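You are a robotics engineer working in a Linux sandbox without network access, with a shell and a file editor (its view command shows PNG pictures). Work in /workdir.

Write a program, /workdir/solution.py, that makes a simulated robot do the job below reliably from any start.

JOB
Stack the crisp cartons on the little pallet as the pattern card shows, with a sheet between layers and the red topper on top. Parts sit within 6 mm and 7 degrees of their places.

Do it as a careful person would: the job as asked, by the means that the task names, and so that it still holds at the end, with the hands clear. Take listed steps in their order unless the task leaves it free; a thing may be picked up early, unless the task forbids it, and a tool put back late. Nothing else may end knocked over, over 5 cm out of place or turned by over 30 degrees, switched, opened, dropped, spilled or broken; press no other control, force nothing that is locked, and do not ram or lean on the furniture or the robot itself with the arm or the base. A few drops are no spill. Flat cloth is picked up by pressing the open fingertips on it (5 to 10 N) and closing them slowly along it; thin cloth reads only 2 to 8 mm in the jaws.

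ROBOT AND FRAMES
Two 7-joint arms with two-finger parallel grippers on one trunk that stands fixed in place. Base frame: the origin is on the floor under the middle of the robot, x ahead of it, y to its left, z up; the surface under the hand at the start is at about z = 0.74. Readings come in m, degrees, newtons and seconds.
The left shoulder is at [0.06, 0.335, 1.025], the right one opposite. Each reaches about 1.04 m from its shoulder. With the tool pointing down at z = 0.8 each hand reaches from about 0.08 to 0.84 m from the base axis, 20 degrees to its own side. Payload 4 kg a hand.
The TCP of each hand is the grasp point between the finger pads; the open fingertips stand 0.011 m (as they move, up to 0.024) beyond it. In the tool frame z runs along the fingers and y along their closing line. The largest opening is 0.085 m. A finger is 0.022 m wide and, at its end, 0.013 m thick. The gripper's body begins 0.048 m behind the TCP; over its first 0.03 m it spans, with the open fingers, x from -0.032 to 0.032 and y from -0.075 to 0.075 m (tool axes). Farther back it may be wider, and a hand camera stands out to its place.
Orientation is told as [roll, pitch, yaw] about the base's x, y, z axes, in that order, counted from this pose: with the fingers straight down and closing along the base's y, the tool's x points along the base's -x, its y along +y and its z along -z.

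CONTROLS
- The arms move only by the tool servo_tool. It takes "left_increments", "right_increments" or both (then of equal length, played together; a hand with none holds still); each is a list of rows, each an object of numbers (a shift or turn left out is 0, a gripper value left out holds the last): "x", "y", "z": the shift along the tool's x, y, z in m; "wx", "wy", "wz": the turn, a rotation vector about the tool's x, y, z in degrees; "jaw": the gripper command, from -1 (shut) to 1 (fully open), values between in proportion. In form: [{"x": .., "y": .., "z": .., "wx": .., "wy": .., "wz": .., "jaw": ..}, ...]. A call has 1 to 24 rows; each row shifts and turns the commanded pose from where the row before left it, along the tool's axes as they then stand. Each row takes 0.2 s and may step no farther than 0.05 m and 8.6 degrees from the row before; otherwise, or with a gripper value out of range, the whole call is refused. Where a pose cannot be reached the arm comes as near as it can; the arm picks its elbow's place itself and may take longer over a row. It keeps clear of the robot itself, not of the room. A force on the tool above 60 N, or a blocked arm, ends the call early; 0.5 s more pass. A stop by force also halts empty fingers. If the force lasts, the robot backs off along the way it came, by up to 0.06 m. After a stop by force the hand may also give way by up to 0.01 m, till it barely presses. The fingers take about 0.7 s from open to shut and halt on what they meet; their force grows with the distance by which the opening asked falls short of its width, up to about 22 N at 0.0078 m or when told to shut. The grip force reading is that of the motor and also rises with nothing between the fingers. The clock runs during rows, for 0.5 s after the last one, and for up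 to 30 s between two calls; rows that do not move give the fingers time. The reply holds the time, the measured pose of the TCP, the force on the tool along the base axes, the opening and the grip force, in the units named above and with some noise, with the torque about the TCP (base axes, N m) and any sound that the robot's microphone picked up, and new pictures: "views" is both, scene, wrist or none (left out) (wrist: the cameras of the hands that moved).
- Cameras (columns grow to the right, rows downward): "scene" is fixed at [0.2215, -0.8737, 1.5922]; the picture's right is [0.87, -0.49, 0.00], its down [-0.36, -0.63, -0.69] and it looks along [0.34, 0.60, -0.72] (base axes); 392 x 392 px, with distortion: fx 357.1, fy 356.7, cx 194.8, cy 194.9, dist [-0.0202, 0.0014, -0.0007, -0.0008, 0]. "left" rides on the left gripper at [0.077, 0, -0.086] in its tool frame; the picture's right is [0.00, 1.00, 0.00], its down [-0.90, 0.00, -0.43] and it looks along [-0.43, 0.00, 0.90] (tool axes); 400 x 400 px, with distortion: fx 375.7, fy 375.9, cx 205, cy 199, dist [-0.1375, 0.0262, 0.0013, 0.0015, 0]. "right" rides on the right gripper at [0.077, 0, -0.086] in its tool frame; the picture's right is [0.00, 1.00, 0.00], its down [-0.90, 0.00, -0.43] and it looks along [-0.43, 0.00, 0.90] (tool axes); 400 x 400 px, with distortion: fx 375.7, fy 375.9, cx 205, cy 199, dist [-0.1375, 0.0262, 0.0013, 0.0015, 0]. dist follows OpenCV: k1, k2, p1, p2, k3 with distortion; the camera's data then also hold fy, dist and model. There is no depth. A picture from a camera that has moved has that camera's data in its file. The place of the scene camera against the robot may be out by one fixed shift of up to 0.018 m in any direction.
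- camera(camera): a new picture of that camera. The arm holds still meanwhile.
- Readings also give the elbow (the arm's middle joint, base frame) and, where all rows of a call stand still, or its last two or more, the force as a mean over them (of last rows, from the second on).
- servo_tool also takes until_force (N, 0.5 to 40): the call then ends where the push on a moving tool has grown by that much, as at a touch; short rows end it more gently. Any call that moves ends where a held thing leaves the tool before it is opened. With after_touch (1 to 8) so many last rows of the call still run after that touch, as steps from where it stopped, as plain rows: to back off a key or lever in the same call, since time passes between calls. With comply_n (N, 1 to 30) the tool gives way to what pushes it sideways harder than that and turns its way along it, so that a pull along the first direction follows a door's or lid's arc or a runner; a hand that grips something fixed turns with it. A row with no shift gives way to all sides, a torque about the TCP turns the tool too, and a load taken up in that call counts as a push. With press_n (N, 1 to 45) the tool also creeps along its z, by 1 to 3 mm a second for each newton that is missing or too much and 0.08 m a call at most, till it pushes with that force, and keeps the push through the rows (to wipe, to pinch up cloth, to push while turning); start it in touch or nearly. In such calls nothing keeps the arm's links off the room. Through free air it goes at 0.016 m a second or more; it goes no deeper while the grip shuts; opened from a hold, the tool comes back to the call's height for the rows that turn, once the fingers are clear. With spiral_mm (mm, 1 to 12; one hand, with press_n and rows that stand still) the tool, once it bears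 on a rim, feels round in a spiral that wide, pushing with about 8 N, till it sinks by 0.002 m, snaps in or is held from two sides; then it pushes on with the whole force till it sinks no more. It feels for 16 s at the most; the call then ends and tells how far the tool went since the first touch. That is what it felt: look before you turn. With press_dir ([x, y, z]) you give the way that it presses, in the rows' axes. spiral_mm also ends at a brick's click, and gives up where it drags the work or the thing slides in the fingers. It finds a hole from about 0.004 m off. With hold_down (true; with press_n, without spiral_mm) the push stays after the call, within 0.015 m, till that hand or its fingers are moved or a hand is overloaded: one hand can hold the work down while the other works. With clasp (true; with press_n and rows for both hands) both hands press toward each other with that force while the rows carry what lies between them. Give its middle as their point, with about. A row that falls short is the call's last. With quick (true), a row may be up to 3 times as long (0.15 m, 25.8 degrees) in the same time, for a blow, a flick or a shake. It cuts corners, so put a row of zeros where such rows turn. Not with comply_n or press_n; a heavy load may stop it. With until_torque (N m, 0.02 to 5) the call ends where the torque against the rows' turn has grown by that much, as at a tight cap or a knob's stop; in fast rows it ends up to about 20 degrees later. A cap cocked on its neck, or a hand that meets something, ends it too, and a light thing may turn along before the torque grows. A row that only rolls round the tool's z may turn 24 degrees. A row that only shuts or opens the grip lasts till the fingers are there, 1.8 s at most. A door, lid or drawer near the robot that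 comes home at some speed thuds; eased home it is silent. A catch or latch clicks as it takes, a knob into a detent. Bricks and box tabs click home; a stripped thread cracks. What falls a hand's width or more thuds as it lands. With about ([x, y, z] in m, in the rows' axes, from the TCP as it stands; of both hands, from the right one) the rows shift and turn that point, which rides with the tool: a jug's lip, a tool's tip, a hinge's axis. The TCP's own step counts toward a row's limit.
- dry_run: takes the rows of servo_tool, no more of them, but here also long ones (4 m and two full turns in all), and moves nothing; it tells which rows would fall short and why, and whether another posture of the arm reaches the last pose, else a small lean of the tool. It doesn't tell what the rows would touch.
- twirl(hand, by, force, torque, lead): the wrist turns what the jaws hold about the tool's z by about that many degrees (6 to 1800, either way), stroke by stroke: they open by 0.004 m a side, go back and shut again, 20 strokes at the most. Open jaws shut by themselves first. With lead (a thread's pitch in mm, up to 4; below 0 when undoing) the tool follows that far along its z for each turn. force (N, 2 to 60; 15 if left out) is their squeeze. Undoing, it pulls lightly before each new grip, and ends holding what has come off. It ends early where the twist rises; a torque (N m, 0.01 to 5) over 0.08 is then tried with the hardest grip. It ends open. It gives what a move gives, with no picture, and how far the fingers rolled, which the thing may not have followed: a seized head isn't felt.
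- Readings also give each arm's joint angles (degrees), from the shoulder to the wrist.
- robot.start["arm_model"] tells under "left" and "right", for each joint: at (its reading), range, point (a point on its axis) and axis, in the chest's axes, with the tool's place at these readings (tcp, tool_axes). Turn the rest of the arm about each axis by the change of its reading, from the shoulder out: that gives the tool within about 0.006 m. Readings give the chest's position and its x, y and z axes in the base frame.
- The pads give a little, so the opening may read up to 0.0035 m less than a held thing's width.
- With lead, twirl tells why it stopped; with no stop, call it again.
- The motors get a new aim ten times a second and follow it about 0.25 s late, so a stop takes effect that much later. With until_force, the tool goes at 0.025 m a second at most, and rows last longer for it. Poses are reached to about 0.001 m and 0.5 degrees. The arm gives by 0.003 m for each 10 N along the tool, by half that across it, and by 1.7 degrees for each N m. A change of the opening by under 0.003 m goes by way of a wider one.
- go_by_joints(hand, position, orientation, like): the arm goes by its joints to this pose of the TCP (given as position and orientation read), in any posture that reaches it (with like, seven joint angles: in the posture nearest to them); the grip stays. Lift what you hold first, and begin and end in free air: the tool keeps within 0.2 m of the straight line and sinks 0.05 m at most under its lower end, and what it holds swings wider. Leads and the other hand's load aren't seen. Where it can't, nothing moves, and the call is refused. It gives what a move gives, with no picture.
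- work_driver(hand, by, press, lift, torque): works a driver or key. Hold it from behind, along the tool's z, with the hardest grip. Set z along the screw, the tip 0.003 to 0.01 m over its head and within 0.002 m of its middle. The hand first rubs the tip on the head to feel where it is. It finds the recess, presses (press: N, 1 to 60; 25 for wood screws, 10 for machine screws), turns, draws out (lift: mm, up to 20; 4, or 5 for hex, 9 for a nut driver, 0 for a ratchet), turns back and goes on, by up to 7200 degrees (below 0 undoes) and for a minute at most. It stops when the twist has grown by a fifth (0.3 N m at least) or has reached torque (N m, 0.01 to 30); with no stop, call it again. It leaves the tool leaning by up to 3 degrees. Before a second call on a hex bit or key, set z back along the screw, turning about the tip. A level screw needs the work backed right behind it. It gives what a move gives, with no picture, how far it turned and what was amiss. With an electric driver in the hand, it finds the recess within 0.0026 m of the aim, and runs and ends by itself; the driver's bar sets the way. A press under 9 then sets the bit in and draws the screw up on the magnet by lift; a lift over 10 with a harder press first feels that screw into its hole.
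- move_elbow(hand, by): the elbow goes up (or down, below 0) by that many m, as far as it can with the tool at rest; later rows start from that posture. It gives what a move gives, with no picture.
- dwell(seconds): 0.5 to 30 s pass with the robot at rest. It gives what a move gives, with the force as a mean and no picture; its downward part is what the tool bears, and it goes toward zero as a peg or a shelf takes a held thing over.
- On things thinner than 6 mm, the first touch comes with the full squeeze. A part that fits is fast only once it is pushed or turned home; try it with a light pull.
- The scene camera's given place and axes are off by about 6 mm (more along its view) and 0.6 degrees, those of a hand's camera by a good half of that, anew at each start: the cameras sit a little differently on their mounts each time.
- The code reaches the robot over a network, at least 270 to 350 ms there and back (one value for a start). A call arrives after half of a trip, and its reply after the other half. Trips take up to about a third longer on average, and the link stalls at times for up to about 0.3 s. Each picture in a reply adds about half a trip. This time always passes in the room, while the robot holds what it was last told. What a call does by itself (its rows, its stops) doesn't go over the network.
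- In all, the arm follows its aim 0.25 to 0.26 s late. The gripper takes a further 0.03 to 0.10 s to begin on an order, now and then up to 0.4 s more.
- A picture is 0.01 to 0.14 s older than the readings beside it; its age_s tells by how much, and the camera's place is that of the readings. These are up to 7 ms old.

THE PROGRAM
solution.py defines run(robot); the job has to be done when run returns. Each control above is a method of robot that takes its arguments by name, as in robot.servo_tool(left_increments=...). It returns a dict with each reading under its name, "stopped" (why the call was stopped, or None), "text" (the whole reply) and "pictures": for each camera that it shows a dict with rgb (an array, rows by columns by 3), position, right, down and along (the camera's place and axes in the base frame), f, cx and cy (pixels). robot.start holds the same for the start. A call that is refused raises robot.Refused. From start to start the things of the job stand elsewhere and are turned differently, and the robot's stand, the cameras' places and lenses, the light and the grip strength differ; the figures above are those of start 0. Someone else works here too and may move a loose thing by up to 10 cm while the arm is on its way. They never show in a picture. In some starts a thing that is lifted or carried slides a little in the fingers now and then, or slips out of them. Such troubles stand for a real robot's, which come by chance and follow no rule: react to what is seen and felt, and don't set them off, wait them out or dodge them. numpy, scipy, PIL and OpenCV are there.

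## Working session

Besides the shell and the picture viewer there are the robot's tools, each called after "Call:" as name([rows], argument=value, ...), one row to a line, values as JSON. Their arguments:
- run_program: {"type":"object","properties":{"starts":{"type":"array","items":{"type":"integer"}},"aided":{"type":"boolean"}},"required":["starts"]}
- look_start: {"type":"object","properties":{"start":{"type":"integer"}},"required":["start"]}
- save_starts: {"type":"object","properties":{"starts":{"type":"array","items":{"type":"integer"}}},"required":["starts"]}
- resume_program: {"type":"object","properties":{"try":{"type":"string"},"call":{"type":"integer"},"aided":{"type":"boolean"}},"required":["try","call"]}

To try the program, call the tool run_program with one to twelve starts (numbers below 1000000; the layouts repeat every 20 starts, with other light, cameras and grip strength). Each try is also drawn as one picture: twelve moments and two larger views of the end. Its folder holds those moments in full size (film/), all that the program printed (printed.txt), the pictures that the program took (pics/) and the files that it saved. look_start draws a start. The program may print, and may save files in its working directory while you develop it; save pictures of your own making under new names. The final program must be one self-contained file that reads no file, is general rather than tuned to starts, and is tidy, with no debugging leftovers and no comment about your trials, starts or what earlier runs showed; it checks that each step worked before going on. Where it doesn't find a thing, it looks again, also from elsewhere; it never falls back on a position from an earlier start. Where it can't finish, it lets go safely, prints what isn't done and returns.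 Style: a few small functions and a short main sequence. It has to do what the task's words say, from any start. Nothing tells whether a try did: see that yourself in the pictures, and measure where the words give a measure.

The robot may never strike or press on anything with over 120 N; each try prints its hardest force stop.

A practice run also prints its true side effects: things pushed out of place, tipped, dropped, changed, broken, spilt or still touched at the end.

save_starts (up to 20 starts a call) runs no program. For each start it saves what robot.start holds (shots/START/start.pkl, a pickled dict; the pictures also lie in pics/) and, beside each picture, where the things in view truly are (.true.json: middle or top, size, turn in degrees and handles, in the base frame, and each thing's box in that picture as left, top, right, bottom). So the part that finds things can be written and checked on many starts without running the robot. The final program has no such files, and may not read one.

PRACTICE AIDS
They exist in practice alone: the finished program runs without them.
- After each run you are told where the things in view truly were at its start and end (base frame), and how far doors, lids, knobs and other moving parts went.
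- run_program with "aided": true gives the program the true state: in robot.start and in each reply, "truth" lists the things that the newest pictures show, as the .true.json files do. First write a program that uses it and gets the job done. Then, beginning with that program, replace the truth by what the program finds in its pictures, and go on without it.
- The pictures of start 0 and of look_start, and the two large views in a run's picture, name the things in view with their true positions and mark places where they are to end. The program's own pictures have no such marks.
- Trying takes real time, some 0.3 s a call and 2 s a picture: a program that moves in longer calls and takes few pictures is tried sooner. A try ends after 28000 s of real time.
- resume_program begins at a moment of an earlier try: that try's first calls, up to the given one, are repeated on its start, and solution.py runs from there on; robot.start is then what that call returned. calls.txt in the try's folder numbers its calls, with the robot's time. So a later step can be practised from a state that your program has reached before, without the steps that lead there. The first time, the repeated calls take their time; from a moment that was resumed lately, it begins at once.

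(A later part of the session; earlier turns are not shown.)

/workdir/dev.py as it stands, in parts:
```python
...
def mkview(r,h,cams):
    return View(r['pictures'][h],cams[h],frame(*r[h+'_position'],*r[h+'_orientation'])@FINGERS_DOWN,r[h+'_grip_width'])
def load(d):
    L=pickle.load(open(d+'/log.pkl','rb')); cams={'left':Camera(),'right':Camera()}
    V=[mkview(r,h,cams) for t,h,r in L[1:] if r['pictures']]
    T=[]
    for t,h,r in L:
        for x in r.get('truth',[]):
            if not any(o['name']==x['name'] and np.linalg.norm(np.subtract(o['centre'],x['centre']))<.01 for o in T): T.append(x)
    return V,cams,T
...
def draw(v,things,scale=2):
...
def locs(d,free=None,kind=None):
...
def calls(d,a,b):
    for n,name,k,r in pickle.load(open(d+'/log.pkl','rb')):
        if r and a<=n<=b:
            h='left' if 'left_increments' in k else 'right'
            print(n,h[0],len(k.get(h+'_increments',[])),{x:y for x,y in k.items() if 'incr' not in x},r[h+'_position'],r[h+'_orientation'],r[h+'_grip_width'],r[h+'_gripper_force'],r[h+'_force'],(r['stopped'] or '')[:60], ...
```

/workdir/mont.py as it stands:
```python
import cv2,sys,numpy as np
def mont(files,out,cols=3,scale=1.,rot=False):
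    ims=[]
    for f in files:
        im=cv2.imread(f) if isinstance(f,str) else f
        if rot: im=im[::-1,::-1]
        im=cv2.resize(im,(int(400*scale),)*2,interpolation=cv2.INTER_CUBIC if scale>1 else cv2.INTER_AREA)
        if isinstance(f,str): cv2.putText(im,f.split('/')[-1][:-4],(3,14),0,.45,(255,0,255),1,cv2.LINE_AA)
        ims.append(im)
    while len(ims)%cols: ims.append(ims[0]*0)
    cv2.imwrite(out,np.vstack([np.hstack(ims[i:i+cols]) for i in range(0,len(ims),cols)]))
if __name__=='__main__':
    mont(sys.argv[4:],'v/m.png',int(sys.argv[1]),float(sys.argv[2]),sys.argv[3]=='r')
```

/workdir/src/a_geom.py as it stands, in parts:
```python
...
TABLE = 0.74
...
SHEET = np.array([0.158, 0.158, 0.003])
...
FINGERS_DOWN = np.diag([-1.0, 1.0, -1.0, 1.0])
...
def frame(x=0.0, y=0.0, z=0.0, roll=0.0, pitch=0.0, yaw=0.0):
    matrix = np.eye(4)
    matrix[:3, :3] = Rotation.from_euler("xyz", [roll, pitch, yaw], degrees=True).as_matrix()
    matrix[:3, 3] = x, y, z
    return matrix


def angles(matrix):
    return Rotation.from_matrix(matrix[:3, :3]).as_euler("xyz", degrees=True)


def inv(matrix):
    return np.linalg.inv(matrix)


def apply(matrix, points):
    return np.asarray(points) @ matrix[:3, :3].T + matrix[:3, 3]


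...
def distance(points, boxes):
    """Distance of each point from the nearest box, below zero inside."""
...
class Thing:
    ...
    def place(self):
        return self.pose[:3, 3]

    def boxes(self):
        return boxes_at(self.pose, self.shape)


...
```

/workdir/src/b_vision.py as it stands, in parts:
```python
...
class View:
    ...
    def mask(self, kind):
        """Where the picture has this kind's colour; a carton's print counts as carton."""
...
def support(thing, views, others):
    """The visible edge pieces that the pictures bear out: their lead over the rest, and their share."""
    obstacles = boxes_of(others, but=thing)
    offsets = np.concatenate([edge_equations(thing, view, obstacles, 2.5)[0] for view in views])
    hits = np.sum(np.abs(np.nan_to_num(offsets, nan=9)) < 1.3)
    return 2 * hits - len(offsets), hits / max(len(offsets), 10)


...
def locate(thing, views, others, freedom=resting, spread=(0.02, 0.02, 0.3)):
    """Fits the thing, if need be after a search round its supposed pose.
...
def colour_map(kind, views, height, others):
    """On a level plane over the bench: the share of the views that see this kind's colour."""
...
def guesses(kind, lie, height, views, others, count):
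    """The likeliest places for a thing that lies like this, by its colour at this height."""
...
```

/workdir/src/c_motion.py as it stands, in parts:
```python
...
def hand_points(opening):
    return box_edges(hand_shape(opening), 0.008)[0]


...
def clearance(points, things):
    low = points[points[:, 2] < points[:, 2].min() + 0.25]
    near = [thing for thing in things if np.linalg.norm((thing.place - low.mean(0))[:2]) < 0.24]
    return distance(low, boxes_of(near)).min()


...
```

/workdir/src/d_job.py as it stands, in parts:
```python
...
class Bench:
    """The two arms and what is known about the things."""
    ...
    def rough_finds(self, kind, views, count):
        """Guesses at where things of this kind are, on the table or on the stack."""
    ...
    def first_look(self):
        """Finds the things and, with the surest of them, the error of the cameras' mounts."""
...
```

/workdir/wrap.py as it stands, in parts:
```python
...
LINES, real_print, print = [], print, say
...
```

View /workdir/runs/010_start0/film.png

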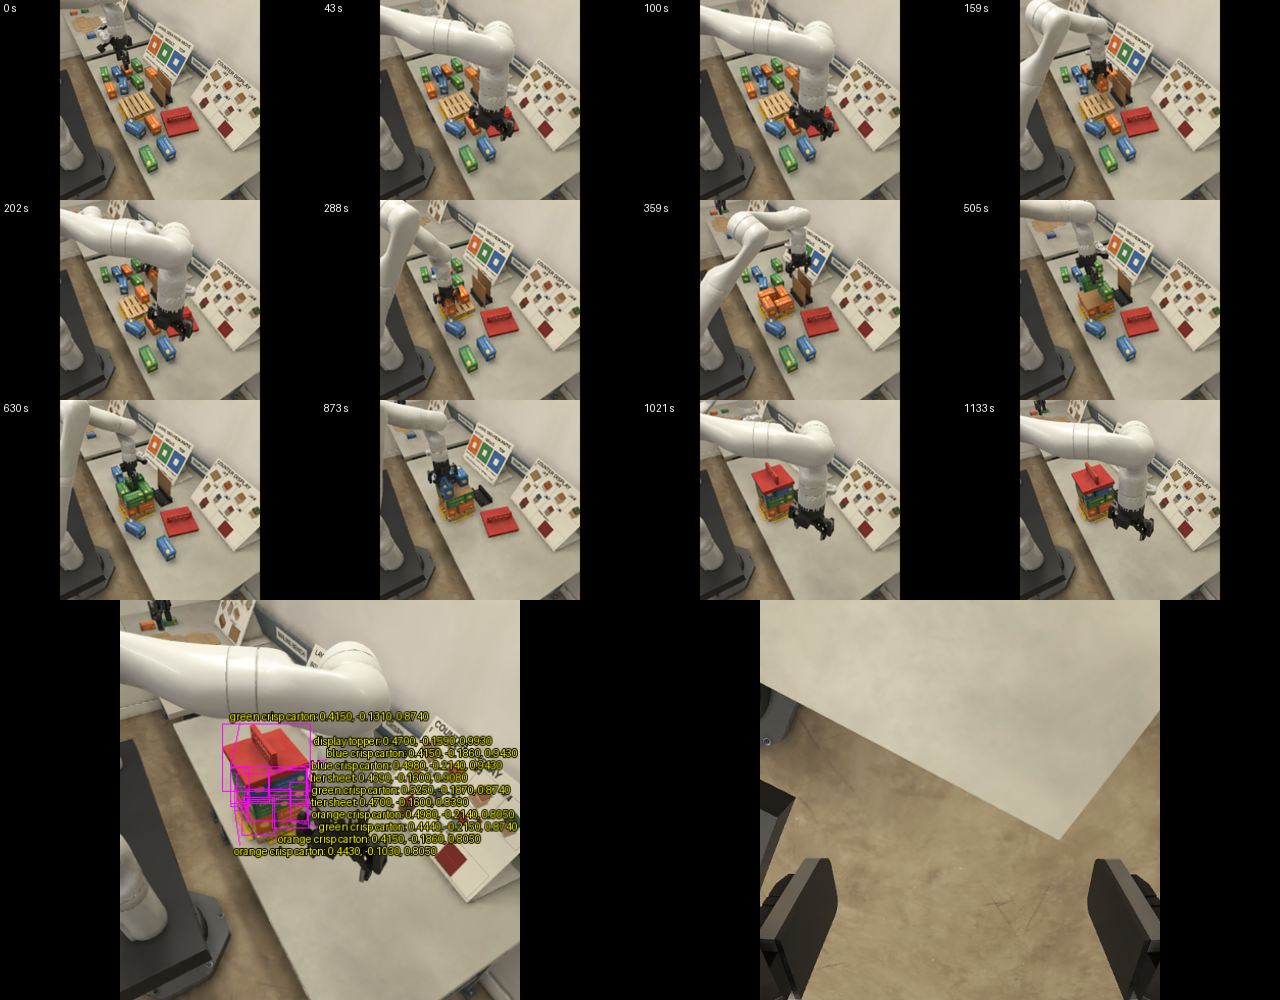

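```bash
cd /workdir && cat dev.py | head -70; python3 -c "
from dev import *
calls('runs/010_start205',62,71)
"; ls runs/010_start205/pics | head -60 | tr '\n' ' '
```

```text
import pickle,glob,time,sys
for f in sorted(glob.glob('/workdir/src/[abcd]_*.py')): exec(open(f).read())
from mont import mont
def mkview(r,h,cams):
    return View(r['pictures'][h],cams[h],frame(*r[h+'_position'],*r[h+'_orientation'])@FINGERS_DOWN,r[h+'_grip_width'])
def load(d):
    L=pickle.load(open(d+'/log.pkl','rb')); cams={'left':Camera(),'right':Camera()}
    V=[mkview(r,h,cams) for t,h,r in L[1:] if r['pictures']]
    T=[]
    for t,h,r in L:
        for x in r.get('truth',[]):
            if not any(o['name']==x['name'] and np.linalg.norm(np.subtract(o['centre'],x['centre']))<.01 for o in T): T.append(x)
    return V,cams,T
def kindof(t):
    w=t['name'].split()
    return w[0] if w[-1]=='carton' else w[-1]
def err(th,T):
    c=[t for t in T if kindof(t)==th.kind]
    t=min(c,key=lambda t:np.linalg.norm(th.place[:2]-t['centre'][:2]))
    yaw=np.degrees(np.arctan2(th.pose[1,0],th.pose[0,0]))
    return np.r_[(th.place[:2]-t['centre'][:2])*1e3,(yaw-t['yaw']+90)%180-90]
def draw(v,things,scale=2):
    im=cv2.resize(v.lens['rgb'][...,::-1],None,fx=scale,fy=scale,interpolation=cv2.INTER_CUBIC)
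    for th in things:
        m,s=visible_edges(th,v,boxes_of(things,but=th))
        if not len(m): continue
        n,o=edge_offsets(v,m,s,2.5)
        for a,b,oo in zip(v.project(m-.25*s),v.project(m+.25*s),o):
            cv2.line(im,*[tuple(np.int32(((q+.5)*scale-.5)*16)) for q in (a,b)],(0,255,0) if abs(oo)<1.3 else (255,0,255),1,cv2.LINE_AA,4)
    return im
def locs(d,free=None,kind=None):
    L=pickle.load(open(d+'/log.pkl','rb')); P=[]; out=[]
    for n,name,k,r in L:
        if r and r.get('pictures'): P.append((n,r))
        if name=='locate' and free in (None,k['free']) and kind in (None,k['kind']):
            V=[]
            for m,r in P[-k['n']:]:
                h=list(r['pictures'])[0]; c=Camera(); c.mount=k['mount']; c.greys=[k['grey']]*8
                V.append(mkview(r,h,{h:c})); V[-1].reply=r; V[-1].side=h
            out.append((n,k,V))
    return out
def follows(d):
    L=pickle.load(open(d+'/log.pkl','rb')); out=[]; then=None; prev=None
    for n,name,k,r in L:
        if r and r.get('pictures'):
            h=list(r['pictures'])[0]; w=r[h+'_grip_width']
            if w<.052 and (prev is None or prev>.052): then=r
            prev=w; now=r
        if name=='follow':
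            c=Camera(); c.mount=k['mount']; c.greys=[k['grey']]*8
            V=[mkview(x,h,{h:c}) for x in (then,now)]; V[0].reply=then; V[1].reply=now
            out.append((n,k,*V))
    return out
def calls(d,a,b):
    for n,name,k,r in pickle.load(open(d+'/log.pkl','rb')):
        if r and a<=n<=b:
            h='left' if 'left_increments' in k else 'right'
            print(n,h[0],len(k.get(h+'_increments',[])),{x:y for x,y in k.items() if 'incr' not in x},r[h+'_position'],r[h+'_orientation'],r[h+'_grip_width'],r[h+'_gripper_force'],r[h+'_force'],(r['stopped'] or '')[:60],r.get('heard',''))
62 l 10 {} [0.5489, 0.0205, 0.8606] [0.4, -0.1, 105.5] 0.0851 0.1 [0.5, -0.4, 0.2]  
63 l 2 {'views': 'wrist'} [0.549, 0.0206, 0.8607] [0.3, -0.2, 105.5] 0.0851 0.1 [-0.4, -0.6, -0.3]  
64 l 2 {} [0.549, 0.0206, 0.8607] [0.3, -0.2, 105.5] 0.0744 0.1 [0.8, -0.3, 0.1]  
65 l 1 {} [0.5481, 0.0211, 0.8401] [-0.1, -0.1, 106.0] 0.0744 0.1 [0.7, -0.2, -0.6]  
66 l 1 {} [0.548, 0.0225, 0.8366] [0.0, 0.4, 106.0] 0.0737 0.1 [0.0, 0.1, -0.3]  
67 l 1 {} [0.5495, 0.0212, 0.8388] [-0.2, 0.0, 106.0] 0.0737 0.1 [-0.4, -0.7, 0.6]  
68 l 1 {} [0.5484, 0.0212, 0.8375] [0.3, -0.1, 106.0] 0.0745 0.1 [0.1, -0.1, 0.7]  
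69 l 2 {'until_force': 4} [0.5478, 0.0207, 0.8208] [0.3, 0.0, 106.0] 0.0741 0.0 [0.2, 0.8, 0.5] stopped in row 2 (left hand): the force on the tool changed  
70 l 2 {} [0.5482, 0.0211, 0.8808] [-0.1, 0.0, 106.0] 0.0741 0.1 [-0.5, 0.4, -0.9]  
71 l 24 {} [0.4229, 0.5997, 1.0814] [-0.3, 0.1, 149.9] 0.0744 0.1 [-1.1, -0.2, 0.2]  
000_left.json 000_left.png 000_right.json 000_right.png 000_scene.json 000_scene.png 004_right.json 004_right.png 006_right.json 006_right.png 009_right.json 009_right.png 012_right.json 012_right.png 015_right.json 015_right.png 017_right.json 017_right.png 022_left.json 022_left.png 024_left.json 024_left.png 027_left.json 027_left.png 030_left.json 030_left.png 032_left.json 032_left.png 035_left.json 035_left.png 038_left.json 038_left.png 041_left.json 041_left.png 045_right.json 045_right.png 048_right.json 048_right.png 052_left.json 052_left.png 059_left.json 059_left.png 062_left.json 062_left.png 069_left.json 069_left.png 080_left.json 080_left.png 082_left.json 082_left.png 094_right.json 094_right.png 096_right.json 096_right.png 099_right.json 099_right.png 101_right.json 101_right.png 103_right.json 103_right.png 
```

```bash
cd /workdir && python3 -c "
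import pickle
L=pickle.load(open('runs/010_start205/log.pkl','rb'))
for n,name,k,r in L:
    if r and n in (64,65,66,67,68,69,70,105,141): print(n,k,'\n',r['text'][:900],'\n')
"
```

```text
64 {'left_increments': [{'jaw': 0.7411764705882351}, {'x': 0}]} 
 clock: 199.4
left_position: [0.549, 0.0206, 0.8607]
left_orientation: [0.3, -0.2, 105.5]
left_force: [0.8, -0.3, 0.1]
left_mean force: [0.04, 0.05, 0.03]
left_ft_torque: [0.01, -0.02, 0.02]
left_grip_width: 0.0744
left_gripper_force: 0.1
left_joint angles: [10.7, 54.7, -46.9, 70.7, 38.9, 70.7, 17.0]
left_elbow: [0.397, 0.271, 1.2738]
right_position: [0.4208, -0.5984, 1.0796]
right_orientation: [0.0, -0.2, -150.2]
right_force: [0.1, 0.5, 0.2]
right_mean force: [-0.09, -0.05, 0.22]
right_ft_torque: [-0.02, 0.0, 0.03]
right_grip_width: 0.0851
right_gripper_force: 0.1
right_joint angles: [-43.1, 19.5, -9.5, 76.8, 3.3, 84.0, 63.6]
right_elbow: [0.1575, -0.4314, 1.4205]
left joints allow a turn about the tool's z of: [170.0, -250.0]
chest position: [-0.0001, -0.0002, 1.0247]
chest axes: [[1.0, 0.0, 0.0], [0.0, 1.0, 0.0], [0.0, 0.0, 1.0]] 

65 {'left_increments': [{'x': -0.0010495751536140768, 'y': 9.800382728264445e-05, 'z': 0.02270462639422255, 'wx': 0.29921618252589416, 'wy': 0.20117149768580042, 'wz': -0.44751881480362243}]} 
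 clock: 200.6
left_position: [0.5481, 0.0211, 0.8401]
left_orientation: [-0.1, -0.1, 106.0]
left_force: [0.7, -0.2, -0.6]
left_ft_torque: [-0.01, -0.03, 0.04]
left_grip_width: 0.0744
left_gripper_force: 0.1
left_joint angles: [10.3, 56.2, -47.2, 72.7, 41.2, 68.1, 14.6]
left_elbow: [0.4004, 0.2771, 1.2642]
right_position: [0.4208, -0.5984, 1.0796]
right_orientation: [0.0, -0.2, -150.2]
right_force: [0.2, -0.3, -0.2]
right_ft_torque: [0.02, -0.02, 0.0]
right_grip_width: 0.0851
right_gripper_force: 0.0
right_joint angles: [-43.1, 19.5, -9.5, 76.8, 3.3, 84.0, 63.6]
right_elbow: [0.1575, -0.4314, 1.4205]
left joints allow a turn about the tool's z of: [170.0, -250.0]
chest position: [-0.0001, -0.0002, 1.0247]
chest axes: [[1.0, 0.0, 0.0], [0.0, 1.0, 0.0], [0.0, 0.0, 1.0]] 

66 {'left_increments': [{'x': -0.00039829920384920614, 'y': -0.0005166255055238933, 'z': 0.0021016032445175803, 'wx': -0.0999546275053141, 'wy': 0.10004530799716331, 'wz': 0.051868815025733435}]} 
 clock: 201.6
left_position: [0.548, 0.0225, 0.8366]
left_orientation: [0.0, 0.4, 106.0]
left_force: [0.0, 0.1, -0.3]
left_ft_torque: [0.0, 0.02, -0.02]
left_grip_width: 0.0737
left_gripper_force: 0.1
left_joint angles: [9.8, 56.2, -47.3, 73.5, 41.3, 67.1, 14.6]
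left_elbow: [0.4011, 0.2795, 1.2634]
right_position: [0.4208, -0.5984, 1.0796]
right_orientation: [0.0, -0.2, -150.2]
right_force: [0.5, 0.0, 0.0]
right_ft_torque: [-0.03, 0.04, 0.01]
right_grip_width: 0.0851
right_gripper_force: 0.1
right_joint angles: [-43.1, 19.5, -9.5, 76.8, 3.3, 84.0, 63.6]
right_elbow: [0.1575, -0.4314, 1.4205]
left joints allow a turn about the tool's z of: [170.0, -250.0]
chest position: [-0.0001, -0.0002, 1.0247]
chest axes: [[1.0, 0.0, 0.0], [0.0, 1.0, 0.0], [0.0, 0.0, 1.0]] 

67 {'left_increments': [{'x': 0.000981115197184912, 'y': -0.00023052657786504227, 'z': -0.001393184530350533, 'wx': -0.00018136102975733443, 'wy': -0.39999997259010234, 'wz': 0.05195589684290975}]} 
 clock: 202.7
left_position: [0.5495, 0.0212, 0.8388]
left_orientation: [-0.2, 0.0, 106.0]
left_force: [-0.4, -0.7, 0.6]
left_ft_torque: [0.01, 0.0, -0.02]
left_grip_width: 0.0737
left_gripper_force: 0.1
left_joint angles: [10.3, 56.3, -47.1, 72.7, 41.3, 67.9, 14.7]
left_elbow: [0.4034, 0.275, 1.26]
right_position: [0.4208, -0.5984, 1.0796]
right_orientation: [0.0, -0.2, -150.2]
right_force: [0.8, 0.4, -0.5]
right_ft_torque: [0.03, -0.01, -0.01]
right_grip_width: 0.0851
right_gripper_force: 0.1
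right_joint angles: [-43.1, 19.5, -9.5, 76.8, 3.3, 84.0, 63.6]
right_elbow: [0.1575, -0.4314, 1.4205]
left joints allow a turn about the tool's z of: [170.0, -250.0]
chest position: [-0.0001, -0.0002, 1.0247]
chest axes: [[1.0, 0.0, 0.0], [0.0, 1.0, 0.0], [0.0, 0.0, 1.0]] 

68 {'left_increments': [{'x': -0.0006917311341951005, 'y': 0.0008558247276165831, 'z': 0.000797017469906458, 'wx': -0.19999998629506793, 'wy': 9.068051487869794e-05, 'wz': 0.051956055110426703}]} 
 clock: 203.8
left_position: [0.5484, 0.0212, 0.8375]
left_orientation: [0.3, -0.1, 106.0]
left_force: [0.1, -0.1, 0.7]
left_ft_torque: [-0.01, 0.04, 0.02]
left_grip_width: 0.0745
left_gripper_force: 0.1
left_joint angles: [10.3, 56.5, -47.2, 72.4, 41.0, 68.3, 14.9]
left_elbow: [0.4035, 0.2763, 1.2598]
right_position: [0.4207, -0.5984, 1.0796]
right_orientation: [0.0, -0.2, -150.2]
right_force: [-0.5, 0.8, 0.6]
right_ft_torque: [0.0, -0.02, -0.02]
right_grip_width: 0.0851
right_gripper_force: 0.2
right_joint angles: [-43.1, 19.5, -9.5, 76.8, 3.3, 84.0, 63.6]
right_elbow: [0.1575, -0.4314, 1.4205]
left joints allow a turn about the tool's z of: [170.0, -250.0]
chest position: [-0.0001, -0.0002, 1.0247]
chest axes: [[1.0, 0.0, 0.0], [0.0, 1.0, 0.0], [0.0, 0.0, 1.0]] 

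69 {'left_increments': [{'x': -0.00015804916192335705, 'y': -0.00021082168974367876, 'z': 0.02074948802630855, 'wx': 0.15002262177281048, 'wy': 0.04993187199052256, 'wz': 0.026108887682303735}, {'x': -0.00017621566393855213, 'y': -0.00015641483058252692, 'z': 0.02074982315869052, 'wx': 0.15002262177281048, 'wy': 0.04993187199052256, 'wz': 0.026108887682303735}], 'until_force': 4} 
 clock: 205.8
left_position: [0.5478, 0.0207, 0.8208]
left_orientation: [0.3, 0.0, 106.0]
left_force: [0.2, 0.8, 0.5]
left_ft_torque: [-0.12, 0.0, 0.03]
left_grip_width: 0.0741
left_gripper_force: 0.0
left_joint angles: [10.4, 57.6, -46.3, 73.4, 41.6, 66.1, 14.4]
left_elbow: [0.4075, 0.2738, 1.2565]
right_position: [0.4208, -0.5984, 1.0796]
right_orientation: [0.0, -0.2, -150.2]
right_force: [0.2, -0.1, 0.2]
right_ft_torque: [0.02, 0.01, -0.04]
right_grip_width: 0.0851
right_gripper_force: 0.0
right_joint angles: [-43.1, 19.5, -9.5, 76.8, 3.3, 84.0, 63.6]
right_elbow: [0.1575, -0.4314, 1.4205]
left joints allow a turn about the tool's z of: [170.0, -250.0]
chest position: [-0.0001, -0.0002, 1.0247]
chest axes: [[1.0, 0.0, 0.0], [0.0, 1.0, 0.0], [0.0, 0.0, 1.0]]
stopped in row 2 (left hand): the force on the tool changed by as much as was asked; the commanded pose now lies on the row's lin 

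70 {'left_increments': [{'x': 0.0, 'y': 0.00015707891494259885, 'z': -0.029999588767422813, 'wx': 8.458795714436505e-18, 'wy': -1.758574849565061e-18, 'wz': 8.766824919423591e-16}, {'x': 1.4826888298185758e-21, 'y': 0.00015707891494259885, 'z': -0.029999588767422813, 'wx': 8.458795714436505e-18, 'wy': -1.758574849565061e-18, 'wz': 8.766824919423591e-16}]} 
 clock: 207.1
left_position: [0.5482, 0.0211, 0.8808]
left_orientation: [-0.1, 0.0, 106.0]
left_force: [-0.5, 0.4, -0.9]
left_ft_torque: [-0.04, 0.0, -0.01]
left_grip_width: 0.0741
left_gripper_force: 0.1
left_joint angles: [10.4, 53.1, -47.7, 70.1, 38.4, 72.4, 16.7]
left_elbow: [0.3896, 0.2777, 1.281]
right_position: [0.4208, -0.5983, 1.0795]
right_orientation: [0.0, -0.2, -150.2]
right_force: [-0.4, 0.4, 0.3]
right_ft_torque: [0.0, 0.0, 0.01]
right_grip_width: 0.0851
right_gripper_force: 0.1
right_joint angles: [-43.1, 19.5, -9.5, 76.8, 3.3, 84.0, 63.6]
right_elbow: [0.1575, -0.4314, 1.4205]
left joints allow a turn about the tool's z of: [170.0, -250.0]
chest position: [-0.0001, -0.0002, 1.0247]
chest axes: [[1.0, 0.0, 0.0], [0.0, 1.0, 0.0], [0.0, 0.0, 1.0]] 

105 {'left_increments': [{'x': 5.0776958571016606e-05, 'y': -0.0003407236313791029, 'z': 0.02134938173769063, 'wx': 0.04999719159955007, 'wy': 0.05000278291003251, 'wz': -0.00315995088143195}, {'x': 3.21632046688995e-05, 'y': -0.0003220913961316184, 'z': 0.021349707120589353, 'wx': 0.04999719159955007, 'wy': 0.05000278291003251, 'wz': -0.00315995088143195}], 'until_force': 4} 
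 clock: 299.7
left_position: [0.5482, 0.0195, 0.8198]
left_orientation: [0.0, 0.3, 105.9]
left_force: [-0.3, -0.3, 0.1]
left_ft_torque: [-0.02, -0.01, 0.02]
left_grip_width: 0.074
left_gripper_force: 0.0
left_joint angles: [8.5, 59.6, -51.7, 73.7, 46.7, 67.9, 11.4]
left_elbow: [0.4175, 0.2822, 1.2421]
right_position: [0.4211, -0.6003, 1.0813]
right_orientation: [0.0, -0.1, -149.9]
right_force: [0.1, 0.0, -0.1]
right_ft_torque: [0.0, 0.02, 0.02]
right_grip_width: 0.0851
right_gripper_force: 0.1
right_joint angles: [-43.8, 19.7, -10.3, 76.3, 3.6, 84.4, 63.9]
right_elbow: [0.1585, -0.4295, 1.4192]
left joints allow a turn about the tool's z of: [170.0, -250.0]
chest position: [-0.0001, -0.0002, 1.0247]
chest axes: [[1.0, 0.0, 0.0], [0.0, 1.0, 0.0], [0.0, 0.0, 1.0]]
stopped in row 2 (left hand): the force on the tool changed by as much as was asked; the commanded pose now lies on the row's li 

141 {'left_increments': [{'x': 0.0005165658952564212, 'y': 0.00039100191546348473, 'z': 0.020849349328632694, 'wx': -0.04999994017697582, 'wy': -9.472829864720528e-05, 'wz': -0.10855060670344557}, {'x': 0.0005158758961989066, 'y': 0.00037378531041927575, 'z': 0.020849682176254644, 'wx': -0.04999994017697582, 'wy': -9.472829864720528e-05, 'wz': -0.10855060670344557}], 'until_force': 4} 
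 clock: 393.7
left_position: [0.5484, 0.0222, 0.8117]
left_orientation: [-0.3, 0.7, 105.8]
left_force: [-0.7, 0.7, -0.3]
left_ft_torque: [0.0, 0.01, -0.06]
left_grip_width: 0.0744
left_gripper_force: 0.0
left_joint angles: [6.5, 61.9, -56.0, 75.0, 51.7, 68.6, 8.7]
left_elbow: [0.4262, 0.2982, 1.2276]
right_position: [0.42, -0.6015, 1.0805]
right_orientation: [0.1, -0.1, -150.1]
right_force: [-0.5, -0.1, -0.1]
right_ft_torque: [0.05, 0.0, 0.02]
right_grip_width: 0.0851
right_gripper_force: 0.0
right_joint angles: [-45.8, 19.8, -12.8, 76.5, 4.5, 84.1, 63.1]
right_elbow: [0.1546, -0.4344, 1.4218]
left joints allow a turn about the tool's z of: [170.0, -250.0]
chest position: [-0.0001, -0.0002, 1.0247]
chest axes: [[1.0, 0.0, 0.0], [0.0, 1.0, 0.0], [0.0, 0.0, 1.0]]
stopped in row 2 (left hand): the force on the tool changed by as much as was asked; the commanded pose now lies on the row's lin 
```

```bash
cd /workdir && sed -n 17p runs/010_start205/full.txt; python3 -c "
from dev import *
np.set_printoptions(precision=4,suppress=True)
for n,k,V in locs('runs/010_start205'):
    if n==63:
        others=[Thing(*o) for o in k['others']]
        for o in others:
            if o.kind=='sheet': print(o.place,angles(o.pose))
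        tool=k['after']@frame(z=0.023)@FINGERS_DOWN
        P=apply(tool,hand_points(0.074))
        print(clearance(P,others))
        for o in others:
            d=distance(P,o.boxes()); 
            if d.min()<.02: print(o.kind,o.place,d.min(),apply(inv(tool),P[d.argmin()]))
        cv2.imwrite('v/m.png',draw(V[0],others+[Thing(k['kind'],k['after'])]))
"
```

```text
[106 301s] Looking again: the fingers landed on something at the orange part
[ 0.5142 -0.1806  0.825 ] [90.      0.     89.9667]
[ 0.3331 -0.3699  0.825 ] [ 90.       0.     -11.9216]
0.014895946116777248
green [0.4544 0.0367 0.773 ] 0.014895946116777248 [-0.0152  0.071  -0.0249]
```

View /workdir/v/m.png

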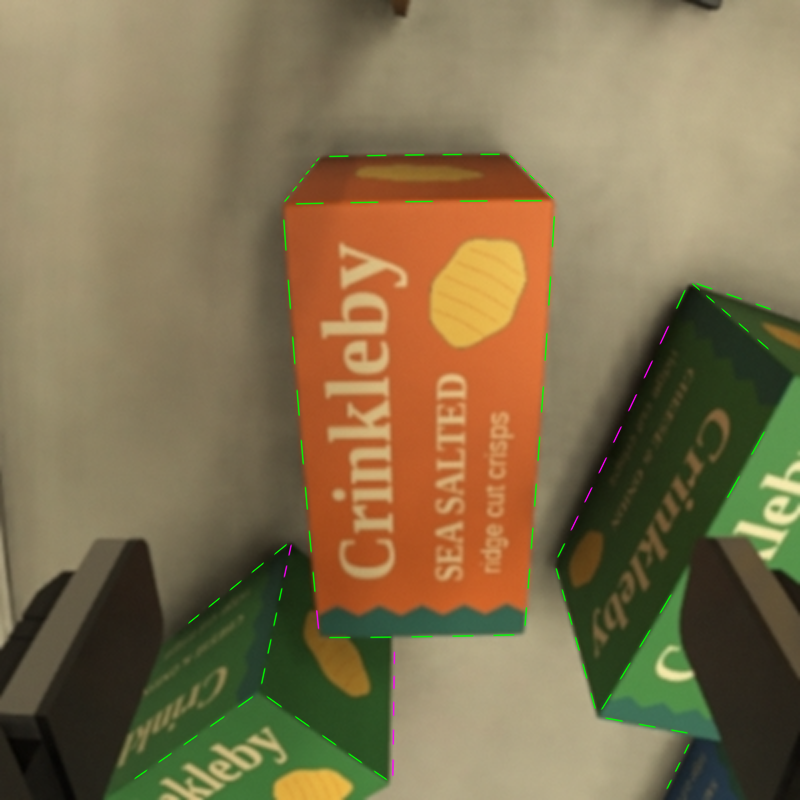

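```bash
cd /workdir && cat >> dev.py <<'EOF'
class Replay:
    """Bench whose looks come from a log."""
    def __init__(s,d):
        s.L=[r for n,name,k,r in pickle.load(open(d+'/log.pkl','rb')) if r and r.get('pictures')]
        s.start=s.L[0]; s.i=0; s.T=[]
        for r in s.L[:16]:
            for x in r.get('truth',[]):
                if not any(o['name']==x['name'] and np.linalg.norm(np.subtract(o['centre'],x['centre']))<.01 for o in s.T): s.T.append(x)
        s.bench=b=Bench(s); s.V=[]
        def look_from(arm,*a):
            r=s.L[s.i]; s.i+=1; assert arm.side in r['pictures'],'no such picture'
            s.V.append(mkview(r,arm.side,{arm.side:arm.camera})); s.V[-1].reply=r; return s.V[-1]
        b.look_from=look_from
        for a in b.arms: a.set_fingers=lambda o:None
EOF
cat > t10.py <<'EOF'
from dev import *
np.set_printoptions(precision=3,suppress=True)
R=Replay(sys.argv[1]); b=R.bench
b.first_look()
V=R.V[:12]
b.loose=[t for t in b.loose if t.kind!='sheet']
for g in b.rough_finds('sheet',V,6):
    p=g.place.copy(),angles(g.pose)[2]
    sh=locate(g,V,b.things); print(p,'->',g.place,angles(g.pose),sh,support(g,V,b.things))
cm=colour_map('sheet',V,TABLE+SHEET[1],b.things)
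cv2.imwrite('v/cm.png',cv2.resize(np.uint8(cm*255),None,fx=2,fy=2))
ims=[]
for v in V:
    im=v.lens['rgb'][...,::-1].copy(); im[v.mask('sheet')>0]=(255,0,255); ims+= [v.lens['rgb'][...,::-1].copy(),im]
mont(ims,'v/m.png',6,0.6)
EOF
python3 t10.py runs/010_start205
```

```text
(array([ 0.519, -0.175,  0.825]), np.float64(89.99999999999999)) -> [ 0.514 -0.18   0.825] [90.    -0.    89.973] 0.8050847457627118 (np.int64(144), np.float64(0.8050847457627118))
(array([ 0.507, -0.277,  0.825]), np.float64(79.99999999999999)) -> [ 0.514 -0.259  0.825] [90.     0.    89.296] 0.3401639344262295 (np.int64(-78), np.float64(0.3401639344262295))
(array([ 0.513, -0.07 ,  0.825]), np.float64(95.0)) -> [ 0.52  -0.076  0.825] [90.     0.    83.414] 0.44495412844036697 (np.int64(-24), np.float64(0.44495412844036697))
(array([ 0.351, -0.367,  0.825]), np.float64(5.000000000000007)) -> [ 0.332 -0.373  0.825] [90.     0.    -9.125] 0.5864197530864198 (np.int64(28), np.float64(0.5864197530864198))
(array([ 0.573, -0.142,  0.825]), np.float64(89.99999999999999)) -> [ 0.574 -0.139  0.825] [90.     0.    90.018] 0.8738317757009346 (np.int64(160), np.float64(0.8738317757009346))
```

View /workdir/v/m.png

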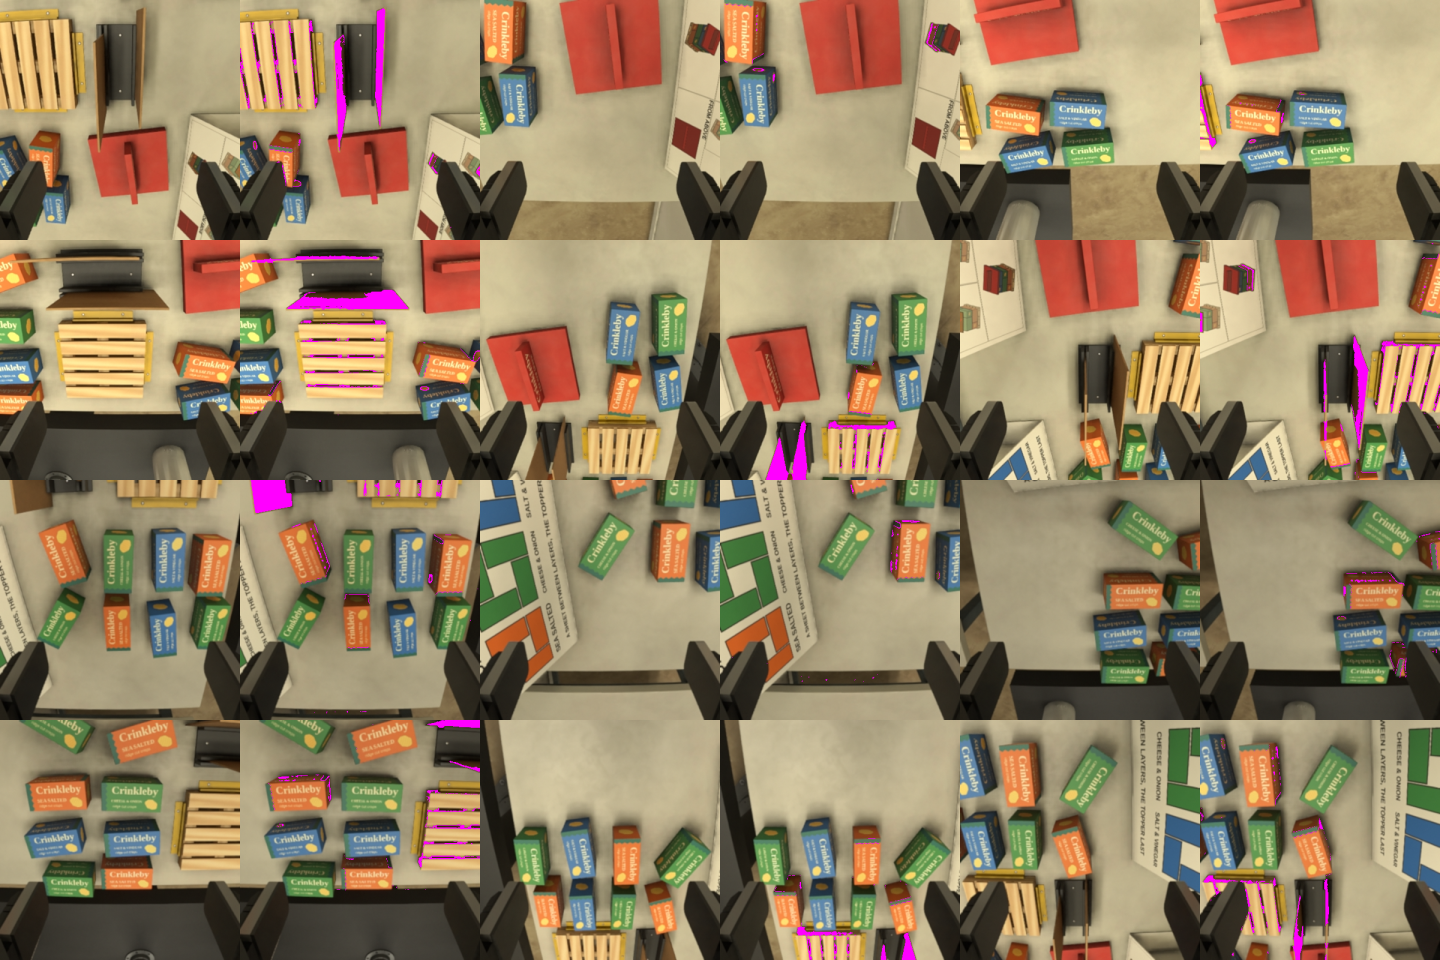

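```bash
cd /workdir && grep -h "locate sheet" runs/0{09,10}*/full.txt | cut -c1-150; grep -h "sits" runs/010*/full.txt | awk '{print $4,$5,$6,$7}' | sed 's/np.int64//;s/np.float64//' | cut -c1-36 | sort | tr '\n' ';'; python3 -c "
from dev import *
L=pickle.load(open('runs/010_start3/log.pkl','rb'))
ims=[]
for n,name,k,r in L:
    if r and r.get('pictures') and n in (385,392,431,432,433,369): ims.append(list(r['pictures'].values())[0]['rgb'][...,::-1].copy())
mont(ims,'v/m.png',4,1)
"
```

```text
[135 360s]    locate sheet resting 1.00 moved [ 0.1  0.  -0.4] [ 0.  -0.1 -0. ] err [-0.1  1.   0.   0.  90. ]
[154 398s]    locate sheet resting 0.99 moved [ 0.4 -0.6  0. ] [ 0.   0.  -0.8] err [0.5 0.1 0.5 0.2 0. ]
[166 424s]    locate sheet resting 0.99 moved [-0.8 25.7  0. ] [0.  0.  0.7] err [ 0.   0.8  0.5 -0.1  0. ]
[170 439s]    locate sheet resting 0.97 moved [-0. -0.  0.] [ 0.   0.  -0.1] err [ 0.   0.8  0.5 -0.1  0. ]
[268 664s]    locate sheet resting 1.00 moved [-0.2  0.  -0.3] [ 0. -0. -0.] err [-0.  1.  0.  0. 90.]
[288 704s]    locate sheet resting 0.98 moved [-1.3  0.   0. ] [ 0.   0.  -0.6] err [-0.3  0.8  0.5 -0.5  0. ]
[298 728s]    locate sheet resting 0.99 moved [-0.2 24.3  0. ] [0.  0.  0.1] err [-0.3  1.1  0.5 -0.5  0. ]
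[302 743s]    locate sheet resting 0.96 moved [ 0.2 -0.3  0. ] [ 0.  0. -0.] err [-0.2  0.7  0.5 -0.5  0. ]
[143 372s]    locate sheet resting 0.87 moved [-0.3  0.   0.4] [0. 0. 0.] err [ 0.2 -0.6  0.   0.2 90. ]
[161 411s]    locate sheet resting 0.90 moved [-0.2 -2.8  0. ] [ 0.   0.  -0.3] err [ 0.5 -1.1  0.5 -0.1  0. ]
[171 435s]    locate sheet resting 0.86 moved [-0.2 25.2  0. ] [0.  0.  0.2] err [ 0.3 -0.9  0.5  0.1  0. ]
[175 450s]    locate sheet resting 0.88 moved [0.1 0.3 0. ] [0.  0.  0.1] err [ 0.4 -0.5  0.5  0.2  0. ]
[279 673s]    locate sheet resting 1.00 moved [-0.8  0.   0.4] [ 0. -0. -0.] err [ 0.2 -0.4  0.   0.1 90. ]
[298 712s]    locate sheet resting 0.94 moved [2.2 2.3 0. ] [0.  0.  0.3] err [-0.1 -0.9  0.5  0.5  0. ]
[309 737s]    locate sheet resting 0.95 moved [ 0.8 22.2  0. ] [ 0.   0.  -0.2] err [ 0.5 -0.8  0.5  0.3  0. ]
[313 753s]    locate sheet resting 0.99 moved [ 0.2 -0.1  0. ] [0. 0. 0.] err [ 0.7 -0.8  0.5  0.3  0. ]
[136 368s]    locate sheet resting 1.00 moved [-0.2  0.   0.5] [ 0. -0. -0.] err [-0.2  0.5  0.  -0.1 90. ]
[155 406s]    locate sheet resting 0.93 moved [-0.5  6.4  0. ] [0.  0.  0.9] err [-1.   0.2  0.5 -0.2  0. ]
[166 433s]    locate sheet resting 0.96 moved [ 0.4 16.9  0. ] [ 0.   0.  -0.9] err [-0.8  0.1  0.5 -0.2  0. ]
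[170 448s]    locate sheet resting 0.95 moved [0.1 0.7 0. ] [0.  0.  0.2] err [-0.8  0.8  0.5  0.1  0. ]
[267 667s]    locate sheet resting 1.00 moved [-0.3  0.  -0.2] [0. 0. 0.] err [-0.6  0.5  0.  -0.1 90. ]
[285 705s]    locate sheet resting 0.96 moved [-3.2  9.5  0. ] [ 0.   0.  -0.8] err [-0.7  0.4  0.5  0.1  0. ]
[297 733s]    locate sheet resting 0.98 moved [-0.1 13.8  0. ] [0.  0.  0.7] err [-0.6  0.2  0.5 -0.1  0. ]
[301 748s]    locate sheet resting 0.96 moved [-0.1 -0.3  0. ] [ 0.  0. -0.] err [-0.7 -0.1  0.5 -0.1  0. ]
[312 771s]    locate sheet resting 0.96 moved [ 2.9 -0.6  0. ] [ 0.   0.  -0.3] err [-0.8  0.3  0.5 -0.4  0. ]
[316 786s]    locate sheet resting 0.94 moved [0.1 0.3 0. ] [0. 0. 0.] err [-0.6  0.6  0.5 -0.4  0. ]
blue False ((7), (0.64));blue True ((17), (0.8148148148148148;blue True ((20), (1.0));blue True ((25), (0.9310344827586207;blue True ((26), (1.0));blue True ((26), (1.0));blue True ((28), (1.0));blue True ((28), (1.0));blue True ((28), (1.0));blue True ((28), (1.0));blue True ((28), (1.0));blue True ((28), (1.0));blue True ((29), (1.0));green True ((24), (1.0));green True ((25), (1.0));green True ((26), (0.964285714285714;green True ((26), (0.964285714285714;green True ((26), (1.0));green True ((28), (1.0));green True ((28), (1.0));green True ((28), (1.0));green True ((29), (1.0));green True ((29), (1.0));green True ((30), (0.96875));green True ((30), (1.0));orange True ((11), (1.0));orange True ((19), (0.85185185185185;orange True ((26), (1.0));orange True ((27), (0.96551724137931;orange True ((27), (1.0));orange True ((28), (1.0));orange True ((28), (1.0));orange True ((28), (1.0));orange True ((28), (1.0));orange True ((28), (1.0));orange True ((28), (1.0));orange True ((28), (1.0));orange True ((29), (0.89189189189189;topper True ((10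), (1.0));topper True ((11), (1.0));topper True ((12), (1.0));grep: runs/009*/full.txt: No such file or directory
```

View /workdir/v/m.png

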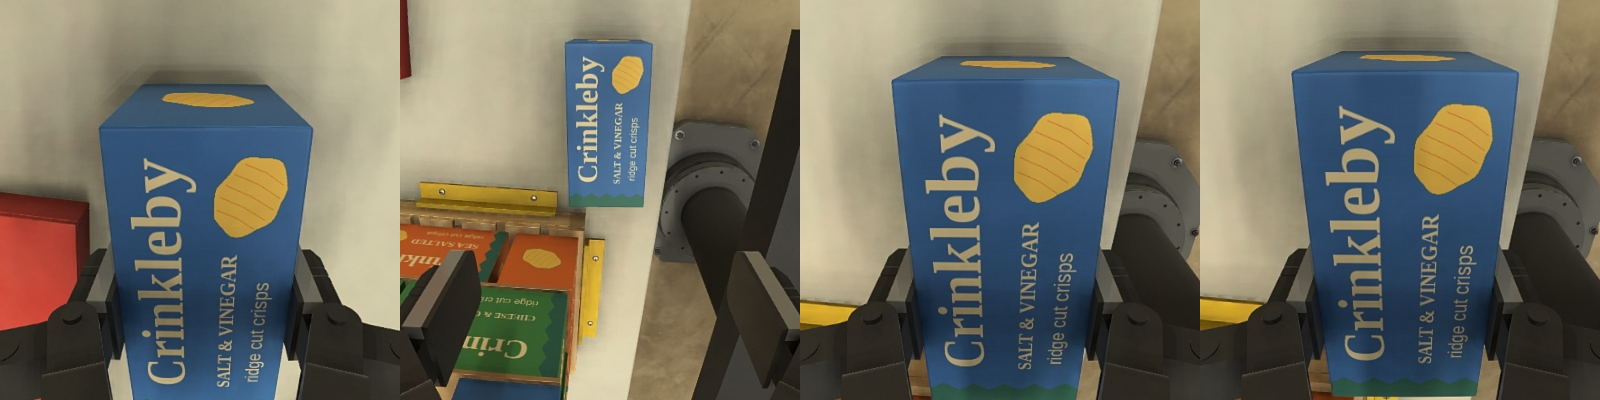

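```bash
cd /workdir && cat > t11.py <<'EOF'
from dev import *
import os
np.set_printoptions(precision=3,suppress=True)
for d in sorted(glob.glob('runs/009*')+glob.glob('runs/010*')):
    f='v/fl_'+os.path.basename(d)+'.pkl'
    R=Replay(d); b=R.bench
    b.first_look()
    V=R.V[:12]
    b.loose=[t for t in b.loose if t.kind!='sheet']
    T=[t['centre'] for t in R.T if 'sheet' in t['name']]
    out=[]
    for h in (0.898,0.89,0.88,0.87,0.85):
        G=guesses('sheet',frame(z=TABLE+0.085,roll=90),h,V,b.things,8)
        out.append([next((i for i,g in enumerate(G) if abs(g.place[0]-t[0])<.015 and abs(g.place[1]-t[1])<.025),None) for t in T])
    print(d,out,flush=True)
EOF
python3 t11.py
```

```text
runs/009_start0 [[1, 0], [0, 1], [0, 1], [0, 1], [0, 1]]
runs/009_start3 [[3, 0], [1, 0], [1, 0], [1, 0], [1, 0]]
runs/009_start8 [[0, 2], [0, 1], [0, 1], [0, 1], [0, 1]]
runs/010_start0 [[0, 1], [0, 1], [0, 1], [0, 1], [0, 1]]
runs/010_start205 [[0, 4], [0, 3], [0, 1], [0, 1], [0, 1]]
runs/010_start210 [[None, 0], [None, 0], [1, 0], [1, 0], [1, 0]]
runs/010_start3 [[None, 0], [2, 0], [1, 0], [1, 0], [1, 0]]
```

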